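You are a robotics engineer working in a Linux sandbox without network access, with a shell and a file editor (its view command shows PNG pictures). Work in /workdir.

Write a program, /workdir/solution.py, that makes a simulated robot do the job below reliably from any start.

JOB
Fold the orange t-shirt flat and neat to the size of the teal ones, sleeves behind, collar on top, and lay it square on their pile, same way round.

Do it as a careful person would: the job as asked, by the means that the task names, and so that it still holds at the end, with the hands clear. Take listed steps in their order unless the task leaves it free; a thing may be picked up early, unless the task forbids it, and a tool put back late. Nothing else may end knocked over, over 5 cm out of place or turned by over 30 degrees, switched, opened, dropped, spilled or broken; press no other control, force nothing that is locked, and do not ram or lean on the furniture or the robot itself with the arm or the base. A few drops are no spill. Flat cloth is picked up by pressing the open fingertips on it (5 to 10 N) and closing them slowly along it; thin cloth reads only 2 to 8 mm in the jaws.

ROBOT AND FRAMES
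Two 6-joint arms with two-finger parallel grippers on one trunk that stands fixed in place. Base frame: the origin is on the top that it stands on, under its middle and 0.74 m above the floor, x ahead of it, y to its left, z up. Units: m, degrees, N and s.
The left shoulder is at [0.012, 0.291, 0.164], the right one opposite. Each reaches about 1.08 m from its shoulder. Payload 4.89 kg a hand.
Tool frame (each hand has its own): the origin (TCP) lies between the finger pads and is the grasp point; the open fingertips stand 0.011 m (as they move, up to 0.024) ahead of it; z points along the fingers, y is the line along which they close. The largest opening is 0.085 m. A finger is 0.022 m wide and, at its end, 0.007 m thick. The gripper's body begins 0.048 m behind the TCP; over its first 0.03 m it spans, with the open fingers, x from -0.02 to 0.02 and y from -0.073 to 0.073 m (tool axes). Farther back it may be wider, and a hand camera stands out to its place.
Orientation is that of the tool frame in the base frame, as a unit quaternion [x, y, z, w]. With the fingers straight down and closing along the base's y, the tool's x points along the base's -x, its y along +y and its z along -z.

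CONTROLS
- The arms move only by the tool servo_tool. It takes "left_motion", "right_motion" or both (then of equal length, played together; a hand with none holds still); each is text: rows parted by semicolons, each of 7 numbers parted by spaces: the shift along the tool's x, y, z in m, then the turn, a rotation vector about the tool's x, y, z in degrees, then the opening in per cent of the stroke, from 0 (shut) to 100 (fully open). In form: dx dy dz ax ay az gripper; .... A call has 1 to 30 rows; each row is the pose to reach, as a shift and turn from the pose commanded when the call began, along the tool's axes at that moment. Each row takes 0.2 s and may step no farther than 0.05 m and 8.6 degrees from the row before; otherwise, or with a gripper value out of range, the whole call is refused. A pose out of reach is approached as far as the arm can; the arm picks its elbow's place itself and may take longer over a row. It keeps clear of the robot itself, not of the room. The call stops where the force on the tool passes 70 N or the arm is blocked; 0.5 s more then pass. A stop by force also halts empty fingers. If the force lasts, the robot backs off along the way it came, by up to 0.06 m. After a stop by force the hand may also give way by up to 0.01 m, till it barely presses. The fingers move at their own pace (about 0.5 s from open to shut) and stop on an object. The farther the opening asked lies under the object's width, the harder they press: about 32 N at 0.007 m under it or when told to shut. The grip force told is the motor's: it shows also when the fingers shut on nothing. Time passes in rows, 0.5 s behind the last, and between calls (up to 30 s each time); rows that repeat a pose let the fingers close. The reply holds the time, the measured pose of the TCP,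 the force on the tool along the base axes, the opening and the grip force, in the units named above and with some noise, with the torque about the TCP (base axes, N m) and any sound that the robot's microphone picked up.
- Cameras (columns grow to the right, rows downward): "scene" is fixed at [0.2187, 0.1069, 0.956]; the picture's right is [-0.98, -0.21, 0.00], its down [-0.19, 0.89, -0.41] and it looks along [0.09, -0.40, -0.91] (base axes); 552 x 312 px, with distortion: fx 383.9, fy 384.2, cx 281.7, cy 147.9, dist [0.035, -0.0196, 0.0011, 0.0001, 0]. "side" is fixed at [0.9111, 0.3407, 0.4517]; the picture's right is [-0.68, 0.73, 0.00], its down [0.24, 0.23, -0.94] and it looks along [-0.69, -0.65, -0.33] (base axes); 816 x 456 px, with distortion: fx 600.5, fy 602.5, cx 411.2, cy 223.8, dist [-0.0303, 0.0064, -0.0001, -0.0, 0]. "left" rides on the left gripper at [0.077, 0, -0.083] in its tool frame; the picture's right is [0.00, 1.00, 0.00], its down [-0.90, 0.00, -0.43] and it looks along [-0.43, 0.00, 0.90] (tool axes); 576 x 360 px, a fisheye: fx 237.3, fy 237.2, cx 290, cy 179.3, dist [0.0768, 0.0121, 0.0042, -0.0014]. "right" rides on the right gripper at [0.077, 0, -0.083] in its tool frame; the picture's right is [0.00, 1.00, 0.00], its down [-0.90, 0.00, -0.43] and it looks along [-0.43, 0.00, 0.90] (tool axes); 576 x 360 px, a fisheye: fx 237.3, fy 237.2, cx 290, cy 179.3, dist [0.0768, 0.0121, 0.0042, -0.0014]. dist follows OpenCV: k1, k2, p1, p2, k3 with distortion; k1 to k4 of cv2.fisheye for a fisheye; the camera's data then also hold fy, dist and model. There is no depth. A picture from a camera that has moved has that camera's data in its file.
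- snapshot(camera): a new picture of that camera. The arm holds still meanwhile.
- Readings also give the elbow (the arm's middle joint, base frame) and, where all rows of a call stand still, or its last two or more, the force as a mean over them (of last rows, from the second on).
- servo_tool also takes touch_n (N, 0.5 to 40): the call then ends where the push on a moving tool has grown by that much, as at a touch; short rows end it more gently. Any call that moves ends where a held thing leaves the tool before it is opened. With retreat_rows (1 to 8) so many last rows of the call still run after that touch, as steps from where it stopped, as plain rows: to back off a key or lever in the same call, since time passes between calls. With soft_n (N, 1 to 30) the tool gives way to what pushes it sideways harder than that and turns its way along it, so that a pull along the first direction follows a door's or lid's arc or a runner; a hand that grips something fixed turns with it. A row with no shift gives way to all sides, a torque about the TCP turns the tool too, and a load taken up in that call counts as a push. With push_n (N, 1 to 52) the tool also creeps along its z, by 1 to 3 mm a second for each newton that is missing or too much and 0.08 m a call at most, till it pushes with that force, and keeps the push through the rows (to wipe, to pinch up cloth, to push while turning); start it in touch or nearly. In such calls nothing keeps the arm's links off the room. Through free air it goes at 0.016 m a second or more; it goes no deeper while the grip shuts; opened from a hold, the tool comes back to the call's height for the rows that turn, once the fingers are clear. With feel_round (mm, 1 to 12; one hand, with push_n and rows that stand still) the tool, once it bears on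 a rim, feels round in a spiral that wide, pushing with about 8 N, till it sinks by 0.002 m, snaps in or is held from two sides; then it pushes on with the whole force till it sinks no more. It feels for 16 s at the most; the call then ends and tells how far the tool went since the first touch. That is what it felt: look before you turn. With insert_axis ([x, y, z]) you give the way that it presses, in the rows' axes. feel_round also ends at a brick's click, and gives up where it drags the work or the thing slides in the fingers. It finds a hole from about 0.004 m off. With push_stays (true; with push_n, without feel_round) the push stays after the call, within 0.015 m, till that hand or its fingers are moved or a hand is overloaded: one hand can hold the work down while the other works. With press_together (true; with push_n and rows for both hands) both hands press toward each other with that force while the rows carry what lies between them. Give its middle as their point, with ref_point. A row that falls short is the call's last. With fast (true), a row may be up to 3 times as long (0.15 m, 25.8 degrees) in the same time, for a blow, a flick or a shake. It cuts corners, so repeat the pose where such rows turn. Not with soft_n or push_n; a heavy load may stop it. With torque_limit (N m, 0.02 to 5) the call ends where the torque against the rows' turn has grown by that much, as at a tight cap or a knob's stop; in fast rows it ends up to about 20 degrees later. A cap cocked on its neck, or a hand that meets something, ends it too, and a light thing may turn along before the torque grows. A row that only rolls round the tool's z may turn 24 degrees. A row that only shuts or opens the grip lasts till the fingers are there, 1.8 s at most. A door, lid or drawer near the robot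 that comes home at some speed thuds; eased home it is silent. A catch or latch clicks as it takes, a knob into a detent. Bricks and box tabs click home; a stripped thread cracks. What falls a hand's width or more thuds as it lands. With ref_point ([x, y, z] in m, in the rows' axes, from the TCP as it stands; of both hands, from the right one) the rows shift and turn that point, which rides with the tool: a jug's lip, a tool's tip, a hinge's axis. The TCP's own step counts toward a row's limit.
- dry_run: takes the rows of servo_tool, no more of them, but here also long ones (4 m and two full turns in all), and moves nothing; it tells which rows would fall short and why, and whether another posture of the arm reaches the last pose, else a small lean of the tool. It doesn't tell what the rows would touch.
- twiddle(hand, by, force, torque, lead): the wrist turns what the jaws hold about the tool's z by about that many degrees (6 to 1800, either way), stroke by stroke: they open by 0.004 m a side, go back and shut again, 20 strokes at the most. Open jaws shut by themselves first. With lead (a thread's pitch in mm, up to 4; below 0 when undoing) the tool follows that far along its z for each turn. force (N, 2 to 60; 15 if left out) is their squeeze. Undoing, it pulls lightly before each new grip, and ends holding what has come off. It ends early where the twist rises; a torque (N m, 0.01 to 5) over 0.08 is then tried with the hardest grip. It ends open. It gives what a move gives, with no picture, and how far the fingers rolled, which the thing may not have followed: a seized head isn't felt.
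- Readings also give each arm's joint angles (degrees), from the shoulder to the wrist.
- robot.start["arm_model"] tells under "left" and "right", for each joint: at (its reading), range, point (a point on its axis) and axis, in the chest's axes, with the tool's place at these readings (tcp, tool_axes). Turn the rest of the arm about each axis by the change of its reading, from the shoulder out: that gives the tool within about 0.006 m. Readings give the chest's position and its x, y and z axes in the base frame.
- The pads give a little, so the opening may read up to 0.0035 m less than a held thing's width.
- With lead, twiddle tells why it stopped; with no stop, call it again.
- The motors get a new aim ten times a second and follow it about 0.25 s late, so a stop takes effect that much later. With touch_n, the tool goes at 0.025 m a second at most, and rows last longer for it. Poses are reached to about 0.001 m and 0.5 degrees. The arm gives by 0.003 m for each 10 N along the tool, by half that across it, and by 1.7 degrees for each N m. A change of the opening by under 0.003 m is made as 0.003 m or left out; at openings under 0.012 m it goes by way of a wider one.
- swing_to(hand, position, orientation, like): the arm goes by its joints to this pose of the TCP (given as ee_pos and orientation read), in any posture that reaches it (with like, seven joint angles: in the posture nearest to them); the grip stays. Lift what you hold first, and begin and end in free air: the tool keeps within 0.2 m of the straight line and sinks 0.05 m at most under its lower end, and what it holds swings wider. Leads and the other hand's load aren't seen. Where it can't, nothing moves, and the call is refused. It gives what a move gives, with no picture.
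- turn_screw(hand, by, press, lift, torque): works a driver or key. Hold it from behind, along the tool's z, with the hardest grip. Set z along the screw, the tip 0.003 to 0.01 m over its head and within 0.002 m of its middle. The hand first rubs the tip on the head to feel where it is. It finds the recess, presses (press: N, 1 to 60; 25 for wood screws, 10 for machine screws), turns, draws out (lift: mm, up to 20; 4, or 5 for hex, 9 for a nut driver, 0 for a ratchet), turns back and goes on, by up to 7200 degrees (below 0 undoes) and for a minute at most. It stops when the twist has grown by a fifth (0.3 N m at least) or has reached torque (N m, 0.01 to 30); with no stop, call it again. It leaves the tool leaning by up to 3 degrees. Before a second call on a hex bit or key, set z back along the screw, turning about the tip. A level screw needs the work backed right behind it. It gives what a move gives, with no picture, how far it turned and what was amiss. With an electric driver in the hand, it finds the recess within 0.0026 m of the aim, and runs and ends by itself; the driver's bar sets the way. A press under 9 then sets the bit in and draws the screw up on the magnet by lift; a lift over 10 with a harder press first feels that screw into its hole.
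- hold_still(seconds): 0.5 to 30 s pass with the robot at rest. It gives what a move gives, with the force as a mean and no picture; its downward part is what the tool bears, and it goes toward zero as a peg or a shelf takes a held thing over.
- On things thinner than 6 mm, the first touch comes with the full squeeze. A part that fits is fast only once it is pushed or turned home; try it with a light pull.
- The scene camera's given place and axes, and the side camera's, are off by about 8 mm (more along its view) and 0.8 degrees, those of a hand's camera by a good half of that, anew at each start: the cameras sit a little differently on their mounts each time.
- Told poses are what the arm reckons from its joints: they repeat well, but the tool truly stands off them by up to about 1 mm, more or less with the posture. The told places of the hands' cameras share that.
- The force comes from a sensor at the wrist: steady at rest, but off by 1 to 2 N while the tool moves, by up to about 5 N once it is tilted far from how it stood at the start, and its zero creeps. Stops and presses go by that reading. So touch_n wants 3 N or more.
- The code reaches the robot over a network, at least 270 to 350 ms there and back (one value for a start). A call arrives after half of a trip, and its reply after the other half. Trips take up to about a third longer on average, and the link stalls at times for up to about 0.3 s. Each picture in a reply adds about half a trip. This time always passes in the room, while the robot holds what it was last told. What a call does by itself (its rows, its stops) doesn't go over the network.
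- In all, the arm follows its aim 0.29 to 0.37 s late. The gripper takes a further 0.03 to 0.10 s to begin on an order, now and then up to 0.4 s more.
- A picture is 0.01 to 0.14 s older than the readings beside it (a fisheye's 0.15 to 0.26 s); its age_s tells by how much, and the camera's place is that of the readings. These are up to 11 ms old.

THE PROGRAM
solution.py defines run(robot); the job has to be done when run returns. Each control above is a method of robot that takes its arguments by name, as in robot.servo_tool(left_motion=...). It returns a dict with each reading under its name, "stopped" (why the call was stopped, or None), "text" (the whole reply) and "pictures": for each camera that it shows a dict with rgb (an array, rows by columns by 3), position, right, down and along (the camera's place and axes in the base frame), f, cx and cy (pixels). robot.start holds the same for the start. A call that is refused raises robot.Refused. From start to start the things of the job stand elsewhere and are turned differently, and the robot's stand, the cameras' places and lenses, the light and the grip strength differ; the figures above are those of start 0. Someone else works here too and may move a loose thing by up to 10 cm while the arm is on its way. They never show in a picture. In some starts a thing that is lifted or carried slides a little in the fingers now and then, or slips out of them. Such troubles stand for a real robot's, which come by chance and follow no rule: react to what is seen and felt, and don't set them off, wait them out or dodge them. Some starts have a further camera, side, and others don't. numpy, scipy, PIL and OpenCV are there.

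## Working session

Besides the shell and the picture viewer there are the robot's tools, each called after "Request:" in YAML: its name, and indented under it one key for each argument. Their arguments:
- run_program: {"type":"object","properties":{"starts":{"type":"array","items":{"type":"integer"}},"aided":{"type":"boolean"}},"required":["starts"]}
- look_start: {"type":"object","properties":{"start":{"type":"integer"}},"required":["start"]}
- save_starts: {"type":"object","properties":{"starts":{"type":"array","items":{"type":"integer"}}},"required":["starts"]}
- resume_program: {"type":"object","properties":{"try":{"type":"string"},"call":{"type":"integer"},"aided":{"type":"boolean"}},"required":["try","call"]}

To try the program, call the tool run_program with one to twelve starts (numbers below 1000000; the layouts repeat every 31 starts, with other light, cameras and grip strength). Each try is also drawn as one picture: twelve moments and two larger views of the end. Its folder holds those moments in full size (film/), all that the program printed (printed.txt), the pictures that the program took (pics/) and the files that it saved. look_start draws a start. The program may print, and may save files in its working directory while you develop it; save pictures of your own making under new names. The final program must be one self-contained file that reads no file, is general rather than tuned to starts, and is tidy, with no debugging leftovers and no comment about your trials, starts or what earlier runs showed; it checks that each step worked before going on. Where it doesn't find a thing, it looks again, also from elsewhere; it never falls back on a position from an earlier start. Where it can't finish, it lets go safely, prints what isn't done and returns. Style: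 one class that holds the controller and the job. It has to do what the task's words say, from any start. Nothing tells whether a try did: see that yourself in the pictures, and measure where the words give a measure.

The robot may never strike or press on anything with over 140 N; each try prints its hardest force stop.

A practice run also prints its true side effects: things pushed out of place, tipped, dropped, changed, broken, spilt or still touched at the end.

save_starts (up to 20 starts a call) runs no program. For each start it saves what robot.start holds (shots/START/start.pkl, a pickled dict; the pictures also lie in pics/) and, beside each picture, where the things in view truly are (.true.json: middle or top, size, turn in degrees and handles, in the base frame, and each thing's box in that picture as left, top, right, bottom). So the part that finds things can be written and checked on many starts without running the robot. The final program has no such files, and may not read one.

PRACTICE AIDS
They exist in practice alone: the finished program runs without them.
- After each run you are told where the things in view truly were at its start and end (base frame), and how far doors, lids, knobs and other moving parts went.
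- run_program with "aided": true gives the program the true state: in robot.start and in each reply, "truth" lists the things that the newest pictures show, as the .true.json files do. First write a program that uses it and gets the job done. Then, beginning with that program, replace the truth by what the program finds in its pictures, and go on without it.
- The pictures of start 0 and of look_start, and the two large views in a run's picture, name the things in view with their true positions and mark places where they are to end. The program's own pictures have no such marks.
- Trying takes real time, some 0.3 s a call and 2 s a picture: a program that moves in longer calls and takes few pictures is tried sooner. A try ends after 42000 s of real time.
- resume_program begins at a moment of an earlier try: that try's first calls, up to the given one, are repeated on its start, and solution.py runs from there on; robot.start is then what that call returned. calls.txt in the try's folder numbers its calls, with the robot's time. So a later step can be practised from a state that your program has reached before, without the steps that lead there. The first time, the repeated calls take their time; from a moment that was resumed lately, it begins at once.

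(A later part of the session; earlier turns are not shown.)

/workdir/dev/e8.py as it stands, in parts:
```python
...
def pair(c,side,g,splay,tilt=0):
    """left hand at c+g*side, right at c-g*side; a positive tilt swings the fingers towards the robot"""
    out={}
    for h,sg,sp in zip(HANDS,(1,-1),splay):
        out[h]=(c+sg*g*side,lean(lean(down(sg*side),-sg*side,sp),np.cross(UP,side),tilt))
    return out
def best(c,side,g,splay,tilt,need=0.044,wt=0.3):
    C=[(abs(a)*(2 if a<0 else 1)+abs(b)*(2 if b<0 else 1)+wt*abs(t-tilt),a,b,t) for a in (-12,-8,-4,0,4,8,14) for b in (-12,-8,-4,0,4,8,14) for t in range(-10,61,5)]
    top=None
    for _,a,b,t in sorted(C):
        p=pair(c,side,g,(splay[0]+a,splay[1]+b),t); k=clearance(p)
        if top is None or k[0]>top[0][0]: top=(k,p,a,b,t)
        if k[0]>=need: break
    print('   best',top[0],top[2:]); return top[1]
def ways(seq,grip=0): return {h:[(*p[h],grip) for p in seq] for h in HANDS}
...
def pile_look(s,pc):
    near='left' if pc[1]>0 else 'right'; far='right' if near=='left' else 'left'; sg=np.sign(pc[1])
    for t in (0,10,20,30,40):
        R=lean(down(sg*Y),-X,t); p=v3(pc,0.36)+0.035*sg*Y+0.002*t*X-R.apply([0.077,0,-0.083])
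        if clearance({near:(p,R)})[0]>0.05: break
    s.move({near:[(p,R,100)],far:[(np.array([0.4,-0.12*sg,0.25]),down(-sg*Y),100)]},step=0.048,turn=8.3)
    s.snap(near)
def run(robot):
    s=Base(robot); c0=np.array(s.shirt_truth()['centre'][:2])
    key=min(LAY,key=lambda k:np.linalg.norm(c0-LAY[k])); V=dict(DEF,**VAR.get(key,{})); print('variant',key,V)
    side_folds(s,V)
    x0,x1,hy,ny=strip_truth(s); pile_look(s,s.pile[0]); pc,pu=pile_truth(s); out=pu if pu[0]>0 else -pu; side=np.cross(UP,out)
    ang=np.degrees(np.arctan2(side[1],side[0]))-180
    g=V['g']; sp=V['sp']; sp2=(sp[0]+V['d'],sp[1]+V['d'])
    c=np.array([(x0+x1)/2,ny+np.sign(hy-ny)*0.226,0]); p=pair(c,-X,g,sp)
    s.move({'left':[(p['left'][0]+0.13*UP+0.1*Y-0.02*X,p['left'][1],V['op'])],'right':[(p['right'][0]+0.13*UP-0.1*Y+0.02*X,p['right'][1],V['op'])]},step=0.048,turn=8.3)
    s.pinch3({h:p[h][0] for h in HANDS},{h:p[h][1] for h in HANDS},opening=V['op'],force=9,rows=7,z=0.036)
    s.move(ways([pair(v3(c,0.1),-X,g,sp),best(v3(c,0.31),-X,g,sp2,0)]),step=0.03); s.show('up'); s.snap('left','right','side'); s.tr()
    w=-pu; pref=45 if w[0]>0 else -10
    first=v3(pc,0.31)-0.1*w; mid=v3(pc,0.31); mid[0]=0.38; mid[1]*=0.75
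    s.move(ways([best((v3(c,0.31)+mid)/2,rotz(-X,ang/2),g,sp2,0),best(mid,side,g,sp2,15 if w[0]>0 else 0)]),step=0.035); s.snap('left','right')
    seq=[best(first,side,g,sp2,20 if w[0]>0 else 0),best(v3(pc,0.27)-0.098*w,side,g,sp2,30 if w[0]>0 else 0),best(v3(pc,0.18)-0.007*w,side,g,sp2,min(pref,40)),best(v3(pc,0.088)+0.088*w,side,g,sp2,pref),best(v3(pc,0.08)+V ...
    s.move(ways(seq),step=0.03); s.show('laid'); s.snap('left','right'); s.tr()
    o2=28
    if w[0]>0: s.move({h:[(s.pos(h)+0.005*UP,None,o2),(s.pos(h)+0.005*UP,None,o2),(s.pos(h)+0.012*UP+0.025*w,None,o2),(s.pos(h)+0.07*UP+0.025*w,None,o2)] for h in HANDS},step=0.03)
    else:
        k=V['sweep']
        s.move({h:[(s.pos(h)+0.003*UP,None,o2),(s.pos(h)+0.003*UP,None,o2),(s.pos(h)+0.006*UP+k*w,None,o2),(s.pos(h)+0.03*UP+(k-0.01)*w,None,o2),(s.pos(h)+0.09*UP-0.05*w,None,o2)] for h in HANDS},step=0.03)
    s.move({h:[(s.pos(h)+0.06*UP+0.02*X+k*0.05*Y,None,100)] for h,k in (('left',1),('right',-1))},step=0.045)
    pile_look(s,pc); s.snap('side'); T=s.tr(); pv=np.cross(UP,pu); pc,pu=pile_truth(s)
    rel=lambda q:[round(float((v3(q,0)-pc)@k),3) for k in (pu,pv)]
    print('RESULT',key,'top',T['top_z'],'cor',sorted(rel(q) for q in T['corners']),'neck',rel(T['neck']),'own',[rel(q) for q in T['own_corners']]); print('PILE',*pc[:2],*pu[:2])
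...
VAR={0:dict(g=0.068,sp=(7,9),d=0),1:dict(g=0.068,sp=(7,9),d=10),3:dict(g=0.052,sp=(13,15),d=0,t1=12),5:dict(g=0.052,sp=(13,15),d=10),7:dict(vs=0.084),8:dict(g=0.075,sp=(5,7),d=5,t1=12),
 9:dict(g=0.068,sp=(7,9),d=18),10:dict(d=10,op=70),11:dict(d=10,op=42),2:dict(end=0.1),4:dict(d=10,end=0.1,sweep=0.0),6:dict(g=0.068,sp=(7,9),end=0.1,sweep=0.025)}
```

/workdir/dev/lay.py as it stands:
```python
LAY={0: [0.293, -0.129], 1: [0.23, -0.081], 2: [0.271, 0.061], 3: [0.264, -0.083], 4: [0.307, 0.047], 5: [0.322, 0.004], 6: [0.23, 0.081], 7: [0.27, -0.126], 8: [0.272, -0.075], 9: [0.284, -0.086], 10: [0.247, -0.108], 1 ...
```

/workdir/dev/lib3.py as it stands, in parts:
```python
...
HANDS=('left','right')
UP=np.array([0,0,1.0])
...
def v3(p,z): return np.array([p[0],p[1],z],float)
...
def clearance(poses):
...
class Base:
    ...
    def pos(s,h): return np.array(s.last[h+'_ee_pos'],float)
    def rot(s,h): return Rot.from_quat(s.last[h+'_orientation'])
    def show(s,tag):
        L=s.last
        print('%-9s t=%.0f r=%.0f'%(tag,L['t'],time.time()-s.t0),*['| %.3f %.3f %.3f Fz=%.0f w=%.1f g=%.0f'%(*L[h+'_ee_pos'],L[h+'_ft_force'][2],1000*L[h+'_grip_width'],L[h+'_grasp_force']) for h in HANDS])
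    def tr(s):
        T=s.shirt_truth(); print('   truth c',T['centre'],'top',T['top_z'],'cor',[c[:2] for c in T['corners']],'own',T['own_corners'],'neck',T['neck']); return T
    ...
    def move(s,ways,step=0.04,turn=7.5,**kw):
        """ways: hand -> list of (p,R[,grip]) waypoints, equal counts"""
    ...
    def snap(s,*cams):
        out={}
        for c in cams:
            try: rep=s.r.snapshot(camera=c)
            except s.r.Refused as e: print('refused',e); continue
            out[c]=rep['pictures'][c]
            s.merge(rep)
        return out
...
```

```bash
cd /workdir && python - <<'E'
s=open('dev/e8.py').read()
s=s.replace("def best(c,side,g,splay,tilt,need=0.044,wt=0.3):","def best(c,side,g,splay,tilt,need=0.044,wt=0.3,also=None):")
s=s.replace("k=clearance(p)\n","k=clearance(p)\n        if also is not None: k=min(k,clearance({h:(p[h][0]+also,p[h][1]) for h in HANDS}))\n")
s=s.replace("    g=V['g']; sp=V['sp']; sp2=(sp[0]+V['d'],sp[1]+V['d'])\n    c=np.array([(x0+x1)/2,ny+np.sign(hy-ny)*0.226,0]); p=pair(c,-X,g,sp)\n",
"""    g=V['g']; sp=V['sp']; c=np.array([(x0+x1)/2,ny+np.sign(hy-ny)*0.226,0])
    while clearance(pair(v3(c,0.03),-X,g,sp))[0]<0.036: sp=(sp[0]+1,sp[1]+1)
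    sp2=(sp[0]+V['d'],sp[1]+V['d']); p=pair(c,-X,g,sp); print('   splay',sp)
""")
a=s.index("    seq=[best(first"); b=s.index("    pile_look(s,pc); s.snap('side')")
s=s[:a]+"""    if w[0]>0: seq=[best(first,side,g,sp2,20),best(v3(pc,0.27)-0.098*w,side,g,sp2,30),best(v3(pc,0.18)-0.007*w,side,g,sp2,40),best(v3(pc,0.088)+0.088*w,side,g,sp2,45,also=0.06*w+0.05*UP),best(v3(pc,0.08)+0.113*w,side,g,sp2,45,also=0.035*w+0.06*UP)]
    else: seq=[best(first,side,g,sp2,0),best(v3(pc,0.27)-0.098*w,side,g,sp2,0),best(v3(pc,0.18)-0.007*w,side,g,sp2,10,need=0.04)]+[best(v3(pc,z)+e*w,side,g,sp2,10,need=0.036) for e,z in V['end']]
    s.move(ways(seq),step=0.03); s.show('laid'); s.snap('left','right'); s.tr()
    o2=28
    if w[0]>0: s.move({h:[(s.pos(h)+0.005*UP,None,o2),(s.pos(h)+0.005*UP,None,o2),(s.pos(h)+0.012*UP+0.025*w,None,o2),(s.pos(h)+0.07*UP+0.025*w,None,o2)] for h in HANDS},step=0.03)
    else: s.move({h:[(s.pos(h),None,o2),(s.pos(h),None,o2),(s.pos(h),None,o2),(s.pos(h)-0.06*s.rot(h).apply(UP),None,o2)] for h in HANDS},step=0.03)
    s.move({h:[(s.pos(h)+0.06*UP-0.03*w+(0.08 if k*pc[1]<0 else 0.03)*k*Y,None,100)] for h,k in (('left',1),('right',-1))},step=0.045)
"""+s[b:]
s=s.replace("2:dict(end=0.1),4:dict(d=10,end=0.1,sweep=0.0),6:dict(g=0.068,sp=(7,9),end=0.1,sweep=0.025)","2:dict(end=[(0.055,0.125),(0.06,0.11)]),4:dict(d=10,end=[(0.075,0.105),(0.09,0.085)]),6:dict(g=0.068,sp=(7,9),end=[(0.06,0.12),(0.075,0.09)])")
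open('dev/e8.py','w').write(s)
E
cat dev/lib3.py dev/lay.py dev/e8.py > solution.py; time python dev/mock.py 0 1 2 3 4 5 6 7 8 9 10 11 2>&1 | grep -v -e RESULT -e PILE -e variant -e shift -e yc -e '(0, 0, ' | tr '\n' ' ' | sed 's/START/\nSTART/g; s/  */ /g; s/best //g; s/\[[a-z]*\]//g' | cut -c1-600
```

```text
nopile 
START 0    splay (8, 10) clear (0.036, 'w2-w2', 2) 6  (0.052, 'w2-w2') (0, 4, 0) clear (0.036, 'w2-w2', 0) 10 
START 1    splay (8, 10) clear (0.036, 'w2-w2', 2) 6 clear (0.036, 'w2-w2', 0) 10 
START 2    splay (10, 12) clear (0.036, 'cam-shoulder', 16) 17  clear (0.036, 'cam-shoulder', 0) 5 
START 3    splay (13, 15) clear (0.048, 'w2-w2', 2) 6 clear (0.048, 'w2-w2', 0) 10 
START 4    splay (10, 12) clear (0.049, 'w2-w2', 2) 6 clear (0.049, 'w2-w2', 0) 10 (0.037, 'finger-shoulder') (0, -8, 40) (0.038, 'right:finger-shoulder') (0, -4, 55) clear (0.037, 'finger-shoulder', 16) 20  clear (0.038, 'right:finger-shoulder', 0) 5 
START 5    splay (13, 15) (0.045, 'upper-cam') (-12, -4, 35) (0.045, 'upper-cam') (-12, -12, 35) clear (0.044, 'upper-cam', 8) 21 
START 6    splay (7, 9) clear (0.045, 'w2-w2', 2) 6 clear (0.045, 'w2-w2', 0) 10 (0.037, 'finger-shoulder') (0, -8, 50) (0.038, 'finger-shoulder') (0, -4, 60) clear (0.036, 'finger-shoulder', 15) 17  clear (0.038, 'finger-shoulder', 0) 5 
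START 7    clear (0.045, 'right:w2-upper', 3) 10 splay (11, 13) clear (0.04, 'w2-w2', 2) 6 clear (0.04, 'w2-w2', 0) 10 
START 8    splay (7, 9) clear (0.043, 'w2-w2', 2) 6 clear (0.043, 'w2-w2', 0) 10 clear (0.045, 'shoulder-finger', 10) 21 
START 9    splay (9, 11) clear (0.041, 'w2-w2', 2) 6 clear (0.041, 'w2-w2', 0) 10 (0.045, 'left:finger-shoulder') (-12, 0, 30) clear (0.04, 'left:finger-shoulder', 7) 18 
START 10    splay (10, 12) clear (0.036, 'w2-w2', 2) 6 clear (0.036, 'w2-w2', 0) 10 
START 11    splay (10, 12) clear (0.042, 'w2-w2', 2) 6 clear (0.042, 'w2-w2', 0) 10 
real	0m4.381s
user	0m4.349s
sys	0m0.078s
```

Request:
run_program:
  starts: [0,1,2,3,4,5,6,7,8,9,10,11]
  aided: true

```text
start 0: the program ran to its end; ended at 83 s after 41 calls; force stops 0; side effects: none; picture: runs/010_start0/film.png
truly, at the start (base frame, m): orange t-shirt middle [0.293, -0.129, 0.002], its own corners (two of the hem, then the upper outer ends) [[0.388, 0.14, 0.002], [0.068, 0.047, 0.002], [0.083, -0.309, 0.003], [0.567, -0.168, 0.003]], the middle of its top edge [0.349, -0.324, 0.002], 100% lying open
truly, at the end (base frame, m): orange t-shirt middle [0.263, 0.27, 0.063], its own corners (two of the hem, then the upper outer ends) [[0.235, 0.251, 0.052], [0.24, 0.373, 0.046], [0.228, 0.29, 0.048], [0.253, 0.298, 0.047]], the middle of its top edge [0.226, 0.285, 0.043], 23% lying open; folded teal t-shirt middle [0.276, 0.313, 0.031], turned 104.0 degrees; folded teal t-shirt middle [0.274, 0.315, 0.01], turned 101.0 degrees
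617 | 0.302 0.105 0.027 Fz=7 w=3.2 g=32 | 0.305 -0.277 0.026 Fz=14 w=3.2 g=32
down      t=41 r=719 | 0.298 0.105 0.030 Fz=8 w=2.8 g=32 | 0.301 -0.277 0.029 Fz=3 w=3.2 g=32
   truth c [0.366, -0.103, 0.007] top 0.024 cor [[0.267, 0.111], [0.284, -0.293], [0.46, -0.293], [0.46, 0.128]] own [[0.392, 0.129, 0.002], [0.307, 0.12, 0.002], [0.417, -0.218, 0.005], [0.304, -0.214, 0.001]] neck [0.37, -0.302, 0.002]
SHORT 0.053 []
STOPPED stopped in row 5 (left hand): the arm was blocked (upper arm on something outside); the commanded pose is now 
   splay (8, 10)
   clear (0.036, 'w2-w2', 2) 6
pinch     t=62 r=996 | 0.302 -0.078 0.029 Fz=9 w=7.6 g=10 | 0.435 -0.075 0.029 Fz=8 w=8.4 g=8
   best (0.044, 'w2-w2') (0, 0, 10)
   clear (0.033, 'w2-w2', 0) 10
up        t=65 r=1060 | 0.300 -0.074 0.305 Fz=-1 w=7.2 g=8 | 0.436 -0.077 0.306 Fz=-1 w=8.4 g=7
   truth c [0.365, -0.081, 0.193] top 0.305 cor [[0.267, -0.113], [0.457, -0.122], [0.458, -0.056], [0.287, -0.034]] own [[0.402, -0.081, 0.096], [0.301, -0.065, 0.095], [0.368, -0.087, 0.121], [0.353, -0.057, 0.134]] neck [0.372, -0.108, 0.077]
   best (0.084, 'w3-w3') (0, 0, 0)
   best (0.084, 'w3-w3') (0, 0, 15)
   best (0.059, 'left:finger-upper') (0, 0, 30)
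   best (0.044, 'left:finger-shoulder') (-12, 0, 45)
   best (0.069, 'left:finger-shoulder') (0, 0, 40)
   best (0.084, 'w3-w3') (0, 0, 35)
   best (0.084, 'w3-w3') (0, 0, 35)
   clear (0.04, 'left:finger-shoulder', 10) 21
SHORT 0.304 []
STOPPED stopped in row 9 (left hand): the arm was blocked (forearm on something outside); the commanded pose is now th
laid      t=74 r=1220 | 0.181 0.350 0.309 Fz=1 w=6.4 g=6 | 0.211 0.220 0.309 Fz=0 w=8.0 g=7
   truth c [0.206, 0.288, 0.203] top 0.308 cor [[0.183, 0.196], [0.238, 0.204], [0.259, 0.382], [0.156, 0.363]] own [[0.225, 0.257, 0.103], [0.23, 0.365, 0.113], [0.231, 0.284, 0.135], [0.238, 0.308, 0.149]] neck [0.226, 0.284, 0.092]
SHORT 0.233 []
STOPPED stopped in row 5 (left hand): the arm was blocked (forearm on something outside); the commanded pose is now th
   truth c [0.263, 0.27, 0.063] top 0.098 cor [[0.174, 0.205], [0.278, 0.151], [0.377, 0.302], [0.206, 0.395]] own [[0.235, 0.251, 0.052], [0.24, 0.373, 0.046], [0.228, 0.29, 0.048], [0.253, 0.298, 0.047]] neck [0.226, 0.285, 0.043]
RESULT 0 top 0.098 cor [[-0.095, 0.035], [0.037, 0.158], [0.048, -0.096], [0.125, 0.08]] neck [0.055, 0.015] own [[0.055, 0.05], [0.02, -0.067], [0.052, 0.011], [0.026, 0.009]]
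PILE 0.276 0.313 -0.9702957262759965 -0.2419218955996675

start 1: the program ran to its end; ended at 81 s after 41 calls; force stops 0; side effects: none; picture: runs/010_start1/film.png
truly, at the start (base frame, m): orange t-shirt middle [0.23, -0.081, 0.002], its own corners (two of the hem, then the upper outer ends) [[0.44, 0.112, 0.002], [0.114, 0.179, 0.002], [-0.041, -0.142, 0.003], [0.453, -0.244, 0.003]], the middle of its top edge [0.189, -0.28, 0.002], 100% lying open; folded teal t-shirt middle [0.366, 0.353, 0.031], turned 64.0 degrees; folded teal t-shirt middle [0.373, 0.355, 0.01], turned 61.0 degrees
truly, at the end (base frame, m): orange t-shirt middle [0.373, 0.35, 0.055], its own corners (two of the hem, then the upper outer ends) [[0.27, 0.346, 0.053], [0.339, 0.436, 0.056], [0.303, 0.367, 0.053], [0.337, 0.396, 0.047]], the middle of its top edge [0.267, 0.403, 0.043], 30% lying open; folded teal t-shirt middle [0.366, 0.353, 0.031], turned 64.0 degrees; folded teal t-shirt middle [0.373, 0.355, 0.01], turned 61.0 degrees
=33
   shift [ 0.001 -0.001  0.   ]
   yc -0.0814314279447596 -0.0814314279447596
laid      t=22 r=296 | 0.484 0.111 0.027 Fz=3 w=3.6 g=31 | 0.482 -0.274 0.027 Fz=4 w=3.3 g=33
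   truth c [0.363, -0.101, 0.004] top 0.019 cor [[0.228, 0.129], [0.144, -0.219], [0.486, -0.289], [0.484, 0.128]] own [[0.423, 0.131, 0.002], [0.228, 0.129, 0.003], [0.144, -0.219, 0.002], [0.333, -0.213, 0.001]] neck [0.398, -0.301, 0.002]
pinch     t=34 r=443 | 0.301 0.109 0.026 Fz=11 w=3.3 g=28 | 0.306 -0.272 0.026 Fz=7 w=3.3 g=31
down      t=40 r=565 | 0.297 0.109 0.029 Fz=4 w=3.3 g=28 | 0.302 -0.271 0.029 Fz=5 w=3.3 g=31
   truth c [0.366, -0.102, 0.007] top 0.025 cor [[0.273, 0.122], [0.281, -0.287], [0.457, -0.292], [0.46, 0.129]] own [[0.392, 0.129, 0.002], [0.317, 0.123, 0.001], [0.402, -0.216, 0.005], [0.307, -0.213, 0.001]] neck [0.368, -0.299, 0.002]
   splay (8, 10)
   clear (0.036, 'w2-w2', 2) 6
pinch     t=58 r=767 | 0.302 -0.073 0.029 Fz=9 w=7.2 g=24 | 0.435 -0.072 0.029 Fz=10 w=6.0 g=27
   best (0.099, 'finger-finger') (0, 0, 0)
   clear (0.034, 'w2-w2', 0) 10
up        t=60 r=853 | 0.299 -0.073 0.306 Fz=-1 w=6.9 g=23 | 0.435 -0.074 0.307 Fz=2 w=6.0 g=27
   truth c [0.366, -0.074, 0.194] top 0.306 cor [[0.291, -0.113], [0.435, -0.121], [0.45, -0.048], [0.287, -0.055]] own [[0.4, -0.067, 0.1], [0.331, -0.066, 0.106], [0.382, -0.065, 0.132], [0.346, -0.041, 0.135]] neck [0.365, -0.086, 0.076]
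   best (0.099, 'finger-finger') (0, 0, 0)
   best (0.099, 'finger-finger') (0, 0, 15)
   best (0.074, 'upper-cam') (0, 0, 20)
   best (0.076, 'upper-cam') (0, 0, 30)
   best (0.099, 'finger-finger') (0, 0, 40)
   best (0.099, 'finger-finger') (0, 0, 45)
   best (0.099, 'finger-finger') (0, 0, 45)
laid      t=72 r=1087 | 0.498 0.364 0.080 Fz=2 w=5.1 g=33 | 0.439 0.243 0.080 Fz=0 w=5.7 g=25
   truth c [0.373, 0.35, 0.056] top 0.08 cor [[0.235, 0.301], [0.426, 0.233], [0.495, 0.384], [0.319, 0.485]] own [[0.27, 0.346, 0.054], [0.34, 0.435, 0.056], [0.304, 0.367, 0.053], [0.337, 0.395, 0.047]] neck [0.267, 0.403, 0.043]
   truth c [0.373, 0.35, 0.055] top 0.075 cor [[0.232, 0.308], [0.431, 0.23], [0.502, 0.381], [0.318, 0.485]] own [[0.27, 0.346, 0.053], [0.339, 0.436, 0.056], [0.303, 0.367, 0.053], [0.337, 0.396, 0.047]] neck [0.267, 0.403, 0.043]
RESULT 1 top 0.075 cor [[-0.112, 0.082], [-0.11, -0.085], [0.101, -0.098], [0.101, 0.099]] neck [0.111, -0.002] own [[0.083, 0.048], [0.061, -0.063], [0.063, 0.015], [0.045, -0.026]]
PILE 0.366 0.353 -0.898794046299167 0.4383711467890773

start 2: the program ran to its end; ended at 85 s after 41 calls; force stops 0; side effects: none; picture: runs/010_start2/film.png
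truly, at the start (base frame, m): orange t-shirt middle [0.271, 0.061, 0.002], its own corners (two of the hem, then the upper outer ends) [[0.094, -0.162, 0.002], [0.427, -0.178, 0.002], [0.529, 0.164, 0.003], [0.025, 0.186, 0.002]], the middle of its top edge [0.281, 0.264, 0.002], 100% lying open; folded teal t-shirt middle [0.275, -0.342, 0.031], turned -61.0 degrees
truly, at the end (base frame, m): orange t-shirt middle [0.261, -0.354, 0.054], its own corners (two of the hem, then the upper outer ends) [[0.289, -0.253, 0.053], [0.343, -0.356, 0.05], [0.302, -0.308, 0.047], [0.326, -0.326, 0.048]], the middle of its top edge [0.378, -0.296, 0.043], 34% lying open; folded teal t-shirt middle [0.275, -0.342, 0.031], turned -61.0 degrees; folded teal t-shirt middle [0.278, -0.353, 0.01], turned -64.0 degrees
657132 0.03787537176618029
laid      t=24 r=417 | 0.483 0.237 0.026 Fz=2 w=3.2 g=27 | 0.486 -0.149 0.027 Fz=1 w=4.0 g=27
   truth c [0.362, 0.063, 0.004] top 0.018 cor [[0.487, -0.165], [0.484, 0.251], [0.14, 0.176], [0.23, -0.17]] own [[0.23, -0.17, 0.01], [0.42, -0.164, 0.001], [0.338, 0.177, 0.001], [0.14, 0.176, 0.002]] neck [0.387, 0.263, 0.002]
pinch     t=38 r=562 | 0.295 0.233 0.026 Fz=4 w=4.0 g=27 | 0.302 -0.149 0.027 Fz=7 w=3.2 g=26
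down      t=43 r=670 | 0.292 0.234 0.029 Fz=2 w=4.0 g=26 | 0.299 -0.150 0.029 Fz=5 w=3.2 g=27
   truth c [0.368, 0.065, 0.007] top 0.023 cor [[0.466, -0.162], [0.457, 0.255], [0.275, 0.252], [0.28, -0.164]] own [[0.335, -0.164, 0.002], [0.4, -0.161, 0.001], [0.312, 0.177, 0.001], [0.383, 0.179, 0.004]] neck [0.361, 0.262, 0.002]
   splay (10, 12)
pinch     t=63 r=974 | 0.311 0.035 0.029 Fz=10 w=7.9 g=10 | 0.429 0.036 0.029 Fz=9 w=7.9 g=12
   best (0.084, 'finger-finger') (0, 0, 0)
   clear (0.049, 'w2-w2', 0) 10
up        t=66 r=1034 | 0.309 0.037 0.307 Fz=-0 w=7.6 g=7 | 0.428 0.036 0.307 Fz=-1 w=7.2 g=10
   truth c [0.369, 0.037, 0.191] top 0.303 cor [[0.451, 0.013], [0.462, 0.087], [0.274, 0.079], [0.286, -0.019]] own [[0.307, 0.02, 0.095], [0.389, 0.028, 0.106], [0.351, 0.01, 0.125], [0.377, 0.035, 0.127]] neck [0.371, 0.055, 0.071]
   best (0.084, 'finger-finger') (0, 0, 0)
   best (0.084, 'finger-finger') (0, 0, 0)
   best (0.084, 'finger-finger') (0, 0, 0)
   best (0.084, 'finger-finger') (0, 0, 0)
   best (0.049, 'link-shoulder') (0, 0, 10)
   best (0.039, 'finger-shoulder') (0, 0, 60)
   best (0.036, 'cam-shoulder') (0, 0, 60)
   clear (0.036, 'cam-shoulder', 16) 17
laid      t=76 r=1216 | 0.194 -0.320 0.112 Fz=1 w=6.0 g=3 | 0.252 -0.424 0.111 Fz=-1 w=6.5 g=7
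   truth c [0.264, -0.352, 0.063] top 0.114 cor [[0.411, -0.391], [0.311, -0.208], [0.147, -0.322], [0.233, -0.465]] own [[0.289, -0.253, 0.054], [0.343, -0.356, 0.05], [0.302, -0.307, 0.047], [0.326, -0.326, 0.048]] neck [0.379, -0.295, 0.043]
   clear (0.036, 'cam-shoulder', 0) 5
   truth c [0.261, -0.354, 0.054] top 0.082 cor [[0.411, -0.391], [0.311, -0.208], [0.128, -0.327], [0.215, -0.484]] own [[0.289, -0.253, 0.053], [0.343, -0.356, 0.05], [0.302, -0.308, 0.047], [0.326, -0.326, 0.048]] neck [0.378, -0.296, 0.043]
RESULT 2 top 0.082 cor [[-0.121, -0.095], [-0.121, 0.084], [0.095, -0.109], [0.096, 0.1]] neck [0.112, -0.01] own [[0.055, 0.071], [0.053, -0.045], [0.04, 0.017], [0.052, -0.011]]
PILE 0.275 -0.342 0.8746197071393957 0.48480962024633706

start 3: the program ran to its end; ended at 88 s after 41 calls; force stops 0; side effects: none; picture: runs/010_start3/film.png
truly, at the start (base frame, m): orange t-shirt middle [0.264, -0.083, 0.002], its own corners (two of the hem, then the upper outer ends) [[0.46, 0.125, 0.002], [0.129, 0.168, 0.002], [-0.001, -0.164, 0.003], [0.499, -0.23, 0.003]], the middle of its top edge [0.238, -0.284, 0.002], 100% lying open; folded teal t-shirt middle [0.386, 0.345, 0.031], turned 83.0 degrees; folded teal t-shirt middle [0.389, 0.36, 0.01], turned 80.0 degrees
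truly, at the end (base frame, m): orange t-shirt middle [0.396, 0.341, 0.055], its own corners (two of the hem, then the upper outer ends) [[0.31, 0.329, 0.051], [0.333, 0.409, 0.05], [0.332, 0.307, 0.061], [0.348, 0.346, 0.049]], the middle of its top edge [0.28, 0.352, 0.043], 30% lying open; folded teal t-shirt middle [0.386, 0.345, 0.031], turned 83.0 degrees; folded teal t-shirt middle [0.389, 0.36, 0.01], turned 80.0 degrees
g=25
   shift [ 0.001 -0.001  0.   ]
   yc -0.07629498351358402 -0.07629498351358402
laid      t=23 r=416 | 0.485 0.117 0.028 Fz=4 w=3.9 g=24 | 0.483 -0.269 0.028 Fz=4 w=3.7 g=25
   truth c [0.368, -0.097, 0.004] top 0.019 cor [[0.228, 0.131], [0.15, -0.218], [0.492, -0.284], [0.486, 0.134]] own [[0.425, 0.135, 0.002], [0.228, 0.131, 0.002], [0.15, -0.218, 0.002], [0.34, -0.209, 0.001]] neck [0.405, -0.297, 0.002]
pinch     t=38 r=648 | 0.302 0.112 0.027 Fz=8 w=5.5 g=4 | 0.314 -0.269 0.026 Fz=8 w=6.4 g=2
down      t=44 r=749 | 0.297 0.111 0.030 Fz=7 w=3.2 g=25 | 0.309 -0.268 0.029 Fz=4 w=3.9 g=24
   truth c [0.368, -0.093, 0.007] top 0.026 cor [[0.267, 0.125], [0.284, -0.284], [0.467, -0.281], [0.451, 0.141]] own [[0.383, 0.138, 0.002], [0.286, 0.12, 0.002], [0.426, -0.205, 0.005], [0.31, -0.206, 0.001]] neck [0.378, -0.292, 0.002]
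   splay (13, 15)
   clear (0.048, 'w2-w2', 2) 6
pinch     t=66 r=1045 | 0.319 -0.067 0.030 Fz=9 w=7.1 g=20 | 0.418 -0.065 0.029 Fz=9 w=8.0 g=10
   best (0.048, 'w2-w2') (0, 0, 0)
   clear (0.045, 'w2-w2', 0) 10
up        t=69 r=1102 | 0.316 -0.066 0.306 Fz=-0 w=6.9 g=18 | 0.419 -0.066 0.307 Fz=-0 w=8.0 g=10
   truth c [0.371, -0.067, 0.194] top 0.305 cor [[0.288, -0.04], [0.281, -0.103], [0.463, -0.101], [0.452, -0.034]] own [[0.396, -0.053, 0.098], [0.316, -0.061, 0.099], [0.414, -0.083, 0.144], [0.369, -0.047, 0.132]] neck [0.375, -0.088, 0.076]
   best (0.069, 'finger-finger') (0, 0, 0)
   best (0.069, 'finger-finger') (0, 0, 15)
   best (0.069, 'finger-finger') (0, 0, 20)
   best (0.069, 'finger-finger') (0, 0, 30)
   best (0.069, 'finger-finger') (0, 0, 40)
   best (0.069, 'finger-finger') (0, 0, 45)
   best (0.069, 'finger-finger') (0, 0, 45)
laid      t=80 r=1284 | 0.504 0.384 0.080 Fz=-1 w=6.0 g=17 | 0.492 0.279 0.080 Fz=2 w=7.6 g=9
   truth c [0.397, 0.341, 0.057] top 0.079 cor [[0.274, 0.263], [0.483, 0.24], [0.498, 0.417], [0.3, 0.449]] own [[0.311, 0.329, 0.052], [0.334, 0.408, 0.052], [0.333, 0.307, 0.062], [0.348, 0.346, 0.049]] neck [0.279, 0.352, 0.043]
   truth c [0.396, 0.341, 0.055] top 0.076 cor [[0.273, 0.262], [0.484, 0.24], [0.502, 0.416], [0.299, 0.45]] own [[0.31, 0.329, 0.051], [0.333, 0.409, 0.05], [0.332, 0.307, 0.061], [0.348, 0.346, 0.049]] neck [0.28, 0.352, 0.043]
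RESULT 3 top 0.076 cor [[-0.11, 0.092], [-0.106, -0.085], [0.099, -0.094], [0.102, 0.096]] neck [0.106, 0.006] own [[0.073, 0.025], [0.06, -0.057], [0.049, 0.044], [0.038, 0.004]]
PILE 0.386 0.345 -0.992546151641322 0.12186934340514755

start 4: the program ran to its end; ended at 86 s after 41 calls; force stops 0; side effects: none; picture: runs/010_start4/film.png
truly, at the start (base frame, m): orange t-shirt middle [0.307, 0.047, 0.002], its own corners (two of the hem, then the upper outer ends) [[0.147, -0.189, 0.002], [0.48, -0.18, 0.002], [0.556, 0.169, 0.003], [0.051, 0.155, 0.003]], the middle of its top edge [0.301, 0.25, 0.002], 100% lying open; folded teal t-shirt middle [0.309, -0.362, 0.031], turned -110.0 degrees
truly, at the end (base frame, m): orange t-shirt middle [0.288, -0.357, 0.056], its own corners (two of the hem, then the upper outer ends) [[0.379, -0.322, 0.048], [0.329, -0.446, 0.051], [0.343, -0.353, 0.047], [0.353, -0.382, 0.055]], the middle of its top edge [0.403, -0.4, 0.043], 31% lying open; folded teal t-shirt middle [0.309, -0.362, 0.031], turned -110.0 degrees; folded teal t-shirt middle [0.304, -0.366, 0.01], turned -113.0 degrees
26, -0.183]] own [[0.226, -0.183, 0.003], [0.419, -0.178, 0.002], [0.336, 0.161, 0.001], [0.139, 0.164, 0.002]] neck [0.388, 0.249, 0.002]
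pinch     t=38 r=682 | 0.296 0.220 0.026 Fz=25 w=7.0 g=3 | 0.299 -0.162 0.026 Fz=16 w=3.5 g=33
down      t=43 r=784 | 0.292 0.220 0.029 Fz=3 w=5.1 g=34 | 0.295 -0.163 0.029 Fz=4 w=3.5 g=32
   truth c [0.363, 0.049, 0.008] top 0.025 cor [[0.457, -0.18], [0.452, 0.241], [0.277, 0.238], [0.274, -0.176]] own [[0.334, -0.182, 0.005], [0.387, -0.178, 0.001], [0.301, 0.16, 0.001], [0.383, 0.166, 0.005]] neck [0.365, 0.246, 0.002]
   splay (10, 12)
   clear (0.049, 'w2-w2', 2) 6
pinch     t=62 r=1026 | 0.307 0.020 0.029 Fz=8 w=8.6 g=8 | 0.425 0.021 0.029 Fz=10 w=8.6 g=8
   best (0.082, 'finger-finger') (0, 0, 0)
   clear (0.049, 'w2-w2', 0) 10
up        t=65 r=1082 | 0.307 0.020 0.307 Fz=1 w=7.4 g=6 | 0.424 0.021 0.307 Fz=0 w=7.4 g=6
   truth c [0.366, 0.02, 0.191] top 0.306 cor [[0.457, 0.06], [0.29, 0.049], [0.288, -0.018], [0.421, -0.027]] own [[0.327, 0.002, 0.093], [0.397, 0.019, 0.091], [0.344, -0.01, 0.129], [0.375, 0.03, 0.137]] neck [0.367, 0.065, 0.078]
   best (0.082, 'finger-finger') (0, 0, 0)
   best (0.082, 'finger-finger') (0, 0, 0)
   best (0.082, 'finger-finger') (0, 0, 0)
   best (0.082, 'finger-finger') (0, 0, 0)
   best (0.071, 'right:finger-shoulder') (0, 0, 10)
   best (0.037, 'finger-shoulder') (0, -8, 40)
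   best (0.038, 'right:finger-shoulder') (0, -4, 55)
   clear (0.037, 'finger-shoulder', 16) 20
SHORT 0.032 ["right hand out of reach, approached as far as the arm can: row 17 (row 17: the arm would meet the robot's body; short by 0.007 m and 2.0 degrees)"]
laid      t=78 r=1275 | 0.259 -0.279 0.105 Fz=-1 w=4.7 g=34 | 0.223 -0.394 0.110 Fz=1 w=4.3 g=34
   truth c [0.289, -0.358, 0.06] top 0.106 cor [[0.417, -0.291], [0.235, -0.251], [0.187, -0.41], [0.36, -0.492]] own [[0.378, -0.321, 0.049], [0.328, -0.445, 0.052], [0.343, -0.353, 0.047], [0.352, -0.382, 0.056]] neck [0.403, -0.4, 0.043]
   clear (0.036, 'finger-shoulder', 0) 5
   truth c [0.288, -0.357, 0.056] top 0.085 cor [[0.418, -0.291], [0.219, -0.241], [0.173, -0.408], [0.361, -0.492]] own [[0.379, -0.322, 0.048], [0.329, -0.446, 0.051], [0.343, -0.353, 0.047], [0.353, -0.382, 0.055]] neck [0.403, -0.4, 0.043]
RESULT 4 top 0.085 cor [[-0.126, 0.083], [-0.112, -0.09], [0.078, 0.104], [0.093, -0.104]] neck [0.101, -0.004] own [[0.052, 0.062], [0.048, -0.072], [0.029, 0.02], [0.048, -0.004]]
PILE 0.309 -0.362 0.9396926207859084 -0.3420201433256687

start 5: the program ran to its end; ended at 78 s after 41 calls; force stops 0; side effects: none; picture: runs/010_start5/film.png
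truly, at the start (base frame, m): orange t-shirt middle [0.322, 0.004, 0.002], its own corners (two of the hem, then the upper outer ends) [[0.497, 0.229, 0.002], [0.164, 0.242, 0.002], [0.065, -0.1, 0.002], [0.568, -0.118, 0.002]], the middle of its top edge [0.314, -0.199, 0.002], 100% lying open; folded teal t-shirt middle [0.303, 0.432, 0.031], turned 77.0 degrees; folded teal t-shirt middle [0.307, 0.442, 0.01], turned 74.0 degrees
truly, at the end (base frame, m): orange t-shirt middle [0.368, 0.108, 0.037], its own corners (two of the hem, then the upper outer ends) [[0.385, 0.112, 0.002], [0.351, 0.161, 0.003], [0.356, 0.068, 0.001], [0.376, 0.129, 0.001]], the middle of its top edge [0.353, 0.049, 0.002], 17% lying open
.23, 0.002], [0.307, 0.222, 0.002], [0.403, -0.116, 0.005], [0.297, -0.115, 0.001]] neck [0.368, -0.199, 0.002]
SHORT 0.070 []
STOPPED stopped in row 5 (left hand): the arm was blocked; the commanded pose is now the measured one
   splay (13, 15)
SHORT 0.233 []
STOPPED stopped in row 2 (left hand): the arm was blocked; the commanded pose is now the measured one
pinch     t=60 r=953 | 0.319 0.026 0.030 Fz=12 w=7.9 g=10 | 0.414 0.027 0.030 Fz=10 w=8.4 g=8
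   best (0.065, 'finger-finger') (0, 0, 0)
up        t=63 r=1005 | 0.312 0.028 0.306 Fz=0 w=7.2 g=8 | 0.418 0.026 0.306 Fz=0 w=7.9 g=6
   truth c [0.362, 0.025, 0.192] top 0.307 cor [[0.277, -0.003], [0.38, -0.037], [0.452, 0.027], [0.309, 0.077]] own [[0.373, 0.042, 0.1], [0.327, 0.036, 0.103], [0.371, -0.014, 0.123], [0.362, 0.045, 0.132]] neck [0.38, -0.037, 0.085]
   best (0.065, 'finger-finger') (0, 0, 0)
   best (0.065, 'finger-finger') (0, 0, 15)
SHORT 0.260 []
STOPPED stopped in row 6 (left hand): the arm was blocked; the commanded pose is now the measured one
   best (0.045, 'upper-cam') (-12, -4, 35)
   best (0.045, 'upper-cam') (-12, -12, 35)
   best (0.065, 'finger-finger') (0, 0, 40)
   best (0.065, 'finger-finger') (0, 0, 45)
   best (0.065, 'finger-finger') (0, 0, 45)
   clear (0.036, 'finger-finger', 3) 27
SHORT 0.415 []
STOPPED stopped in row 2 (left hand): the arm was blocked; the commanded pose is now the measured one
laid      t=70 r=1119 | 0.333 0.126 0.312 Fz=-0 w=7.2 g=7 | 0.408 0.088 0.309 Fz=0 w=7.9 g=6
   truth c [0.365, 0.105, 0.196] top 0.31 cor [[0.277, 0.114], [0.36, 0.045], [0.437, 0.098], [0.338, 0.168]] own [[0.382, 0.123, 0.103], [0.343, 0.134, 0.108], [0.35, 0.066, 0.122], [0.37, 0.12, 0.132]] neck [0.36, 0.045, 0.086]
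   clear (0.044, 'finger-finger', 0) 5
SHORT 0.043 []
STOPPED stopped in row 3 (left hand): the arm was blocked (upper arm on something outside); the commanded pose is now 
SHORT 0.275 []
STOPPED stopped in row 3 (left hand): the arm was blocked; the commanded pose is now the measured one
   truth c [0.368, 0.108, 0.037] top 0.103 cor [[0.277, 0.105], [0.424, 0.028], [0.463, 0.136], [0.345, 0.203]] own [[0.385, 0.112, 0.002], [0.351, 0.161, 0.003], [0.356, 0.068, 0.001], [0.376, 0.129, 0.001]] neck [0.353, 0.049, 0.002]
RESULT 5 top 0.103 cor [[-0.222, 0.252], [-0.209, 0.366], [-0.092, 0.214], [-0.048, 0.324]] neck [-0.135, 0.362] own [[-0.152, 0.293], [-0.108, 0.253], [-0.134, 0.343], [-0.139, 0.279]]
PILE 0.303 0.432 -0.9743700647852351 0.2249510543438652

start 6: the program ran to its end; ended at 82 s after 41 calls; force stops 0; side effects: none; picture: runs/010_start6/film.png
truly, at the start (base frame, m): orange t-shirt middle [0.23, 0.081, 0.002], its own corners (two of the hem, then the upper outer ends) [[0.077, -0.16, 0.002], [0.409, -0.14, 0.002], [0.475, 0.21, 0.003], [-0.029, 0.181, 0.003]], the middle of its top edge [0.218, 0.284, 0.002], 100% lying open; folded teal t-shirt middle [0.282, -0.329, 0.031], turned -75.0 degrees; folded teal t-shirt middle [0.284, -0.331, 0.01], turned -78.0 degrees
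truly, at the end (base frame, m): orange t-shirt middle [0.253, -0.334, 0.054], its own corners (two of the hem, then the upper outer ends) [[0.308, -0.241, 0.048], [0.325, -0.347, 0.05], [0.301, -0.313, 0.046], [0.314, -0.313, 0.052]], the middle of its top edge [0.374, -0.295, 0.043], 33% lying open; folded teal t-shirt middle [0.282, -0.329, 0.031], turned -75.0 degrees; folded teal t-shirt middle [0.284, -0.331, 0.01], turned -78.0 degrees
268756 0.06749659476268756
laid      t=20 r=296 | 0.483 0.260 0.027 Fz=2 w=3.2 g=37 | 0.484 -0.125 0.027 Fz=2 w=3.6 g=38
   truth c [0.362, 0.086, 0.004] top 0.017 cor [[0.487, -0.142], [0.484, 0.274], [0.14, 0.197], [0.232, -0.148]] own [[0.232, -0.148, 0.011], [0.42, -0.142, 0.001], [0.345, 0.196, 0.007], [0.14, 0.197, 0.002]] neck [0.386, 0.285, 0.002]
pinch     t=32 r=409 | 0.295 0.256 0.027 Fz=2 w=3.6 g=38 | 0.304 -0.129 0.027 Fz=6 w=2.9 g=38
down      t=37 r=518 | 0.290 0.256 0.028 Fz=4 w=3.6 g=38 | 0.302 -0.128 0.029 Fz=7 w=2.9 g=38
   truth c [0.364, 0.086, 0.007] top 0.026 cor [[0.463, -0.141], [0.457, 0.277], [0.265, 0.269], [0.266, -0.14]] own [[0.307, -0.145, 0.002], [0.4, -0.139, 0.001], [0.315, 0.198, 0.001], [0.399, 0.202, 0.005]] neck [0.359, 0.284, 0.002]
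   splay (7, 9)
   clear (0.046, 'w2-w2', 2) 6
pinch     t=58 r=814 | 0.297 0.058 0.029 Fz=10 w=8.1 g=6 | 0.430 0.058 0.029 Fz=10 w=7.2 g=5
   best (0.083, 'w2-w2') (0, 0, 0)
   clear (0.044, 'w2-w2', 0) 10
up        t=62 r=889 | 0.294 0.058 0.306 Fz=-1 w=7.5 g=5 | 0.432 0.060 0.306 Fz=0 w=4.0 g=38
   truth c [0.362, 0.06, 0.192] top 0.304 cor [[0.453, 0.047], [0.456, 0.105], [0.257, 0.094], [0.277, 0.019]] own [[0.3, 0.046, 0.092], [0.385, 0.041, 0.104], [0.368, 0.029, 0.119], [0.372, 0.056, 0.13]] neck [0.357, 0.07, 0.076]
   best (0.099, 'w3-w3') (0, 0, 0)
   best (0.099, 'w3-w3') (0, 0, 0)
   best (0.099, 'w3-w3') (0, 0, 0)
   best (0.099, 'w3-w3') (0, 0, 0)
   best (0.061, 'finger-shoulder') (0, 0, 10)
   best (0.037, 'finger-shoulder') (0, -8, 50)
   best (0.038, 'finger-shoulder') (0, -4, 60)
   clear (0.036, 'finger-shoulder', 15) 17
laid      t=73 r=1100 | 0.192 -0.283 0.091 Fz=3 w=5.2 g=38 | 0.227 -0.413 0.090 Fz=2 w=3.6 g=36
   truth c [0.255, -0.334, 0.058] top 0.092 cor [[0.401, -0.402], [0.34, -0.22], [0.15, -0.274], [0.196, -0.445]] own [[0.307, -0.241, 0.048], [0.325, -0.347, 0.05], [0.301, -0.313, 0.046], [0.314, -0.313, 0.052]] neck [0.374, -0.295, 0.043]
   clear (0.038, 'finger-shoulder', 0) 5
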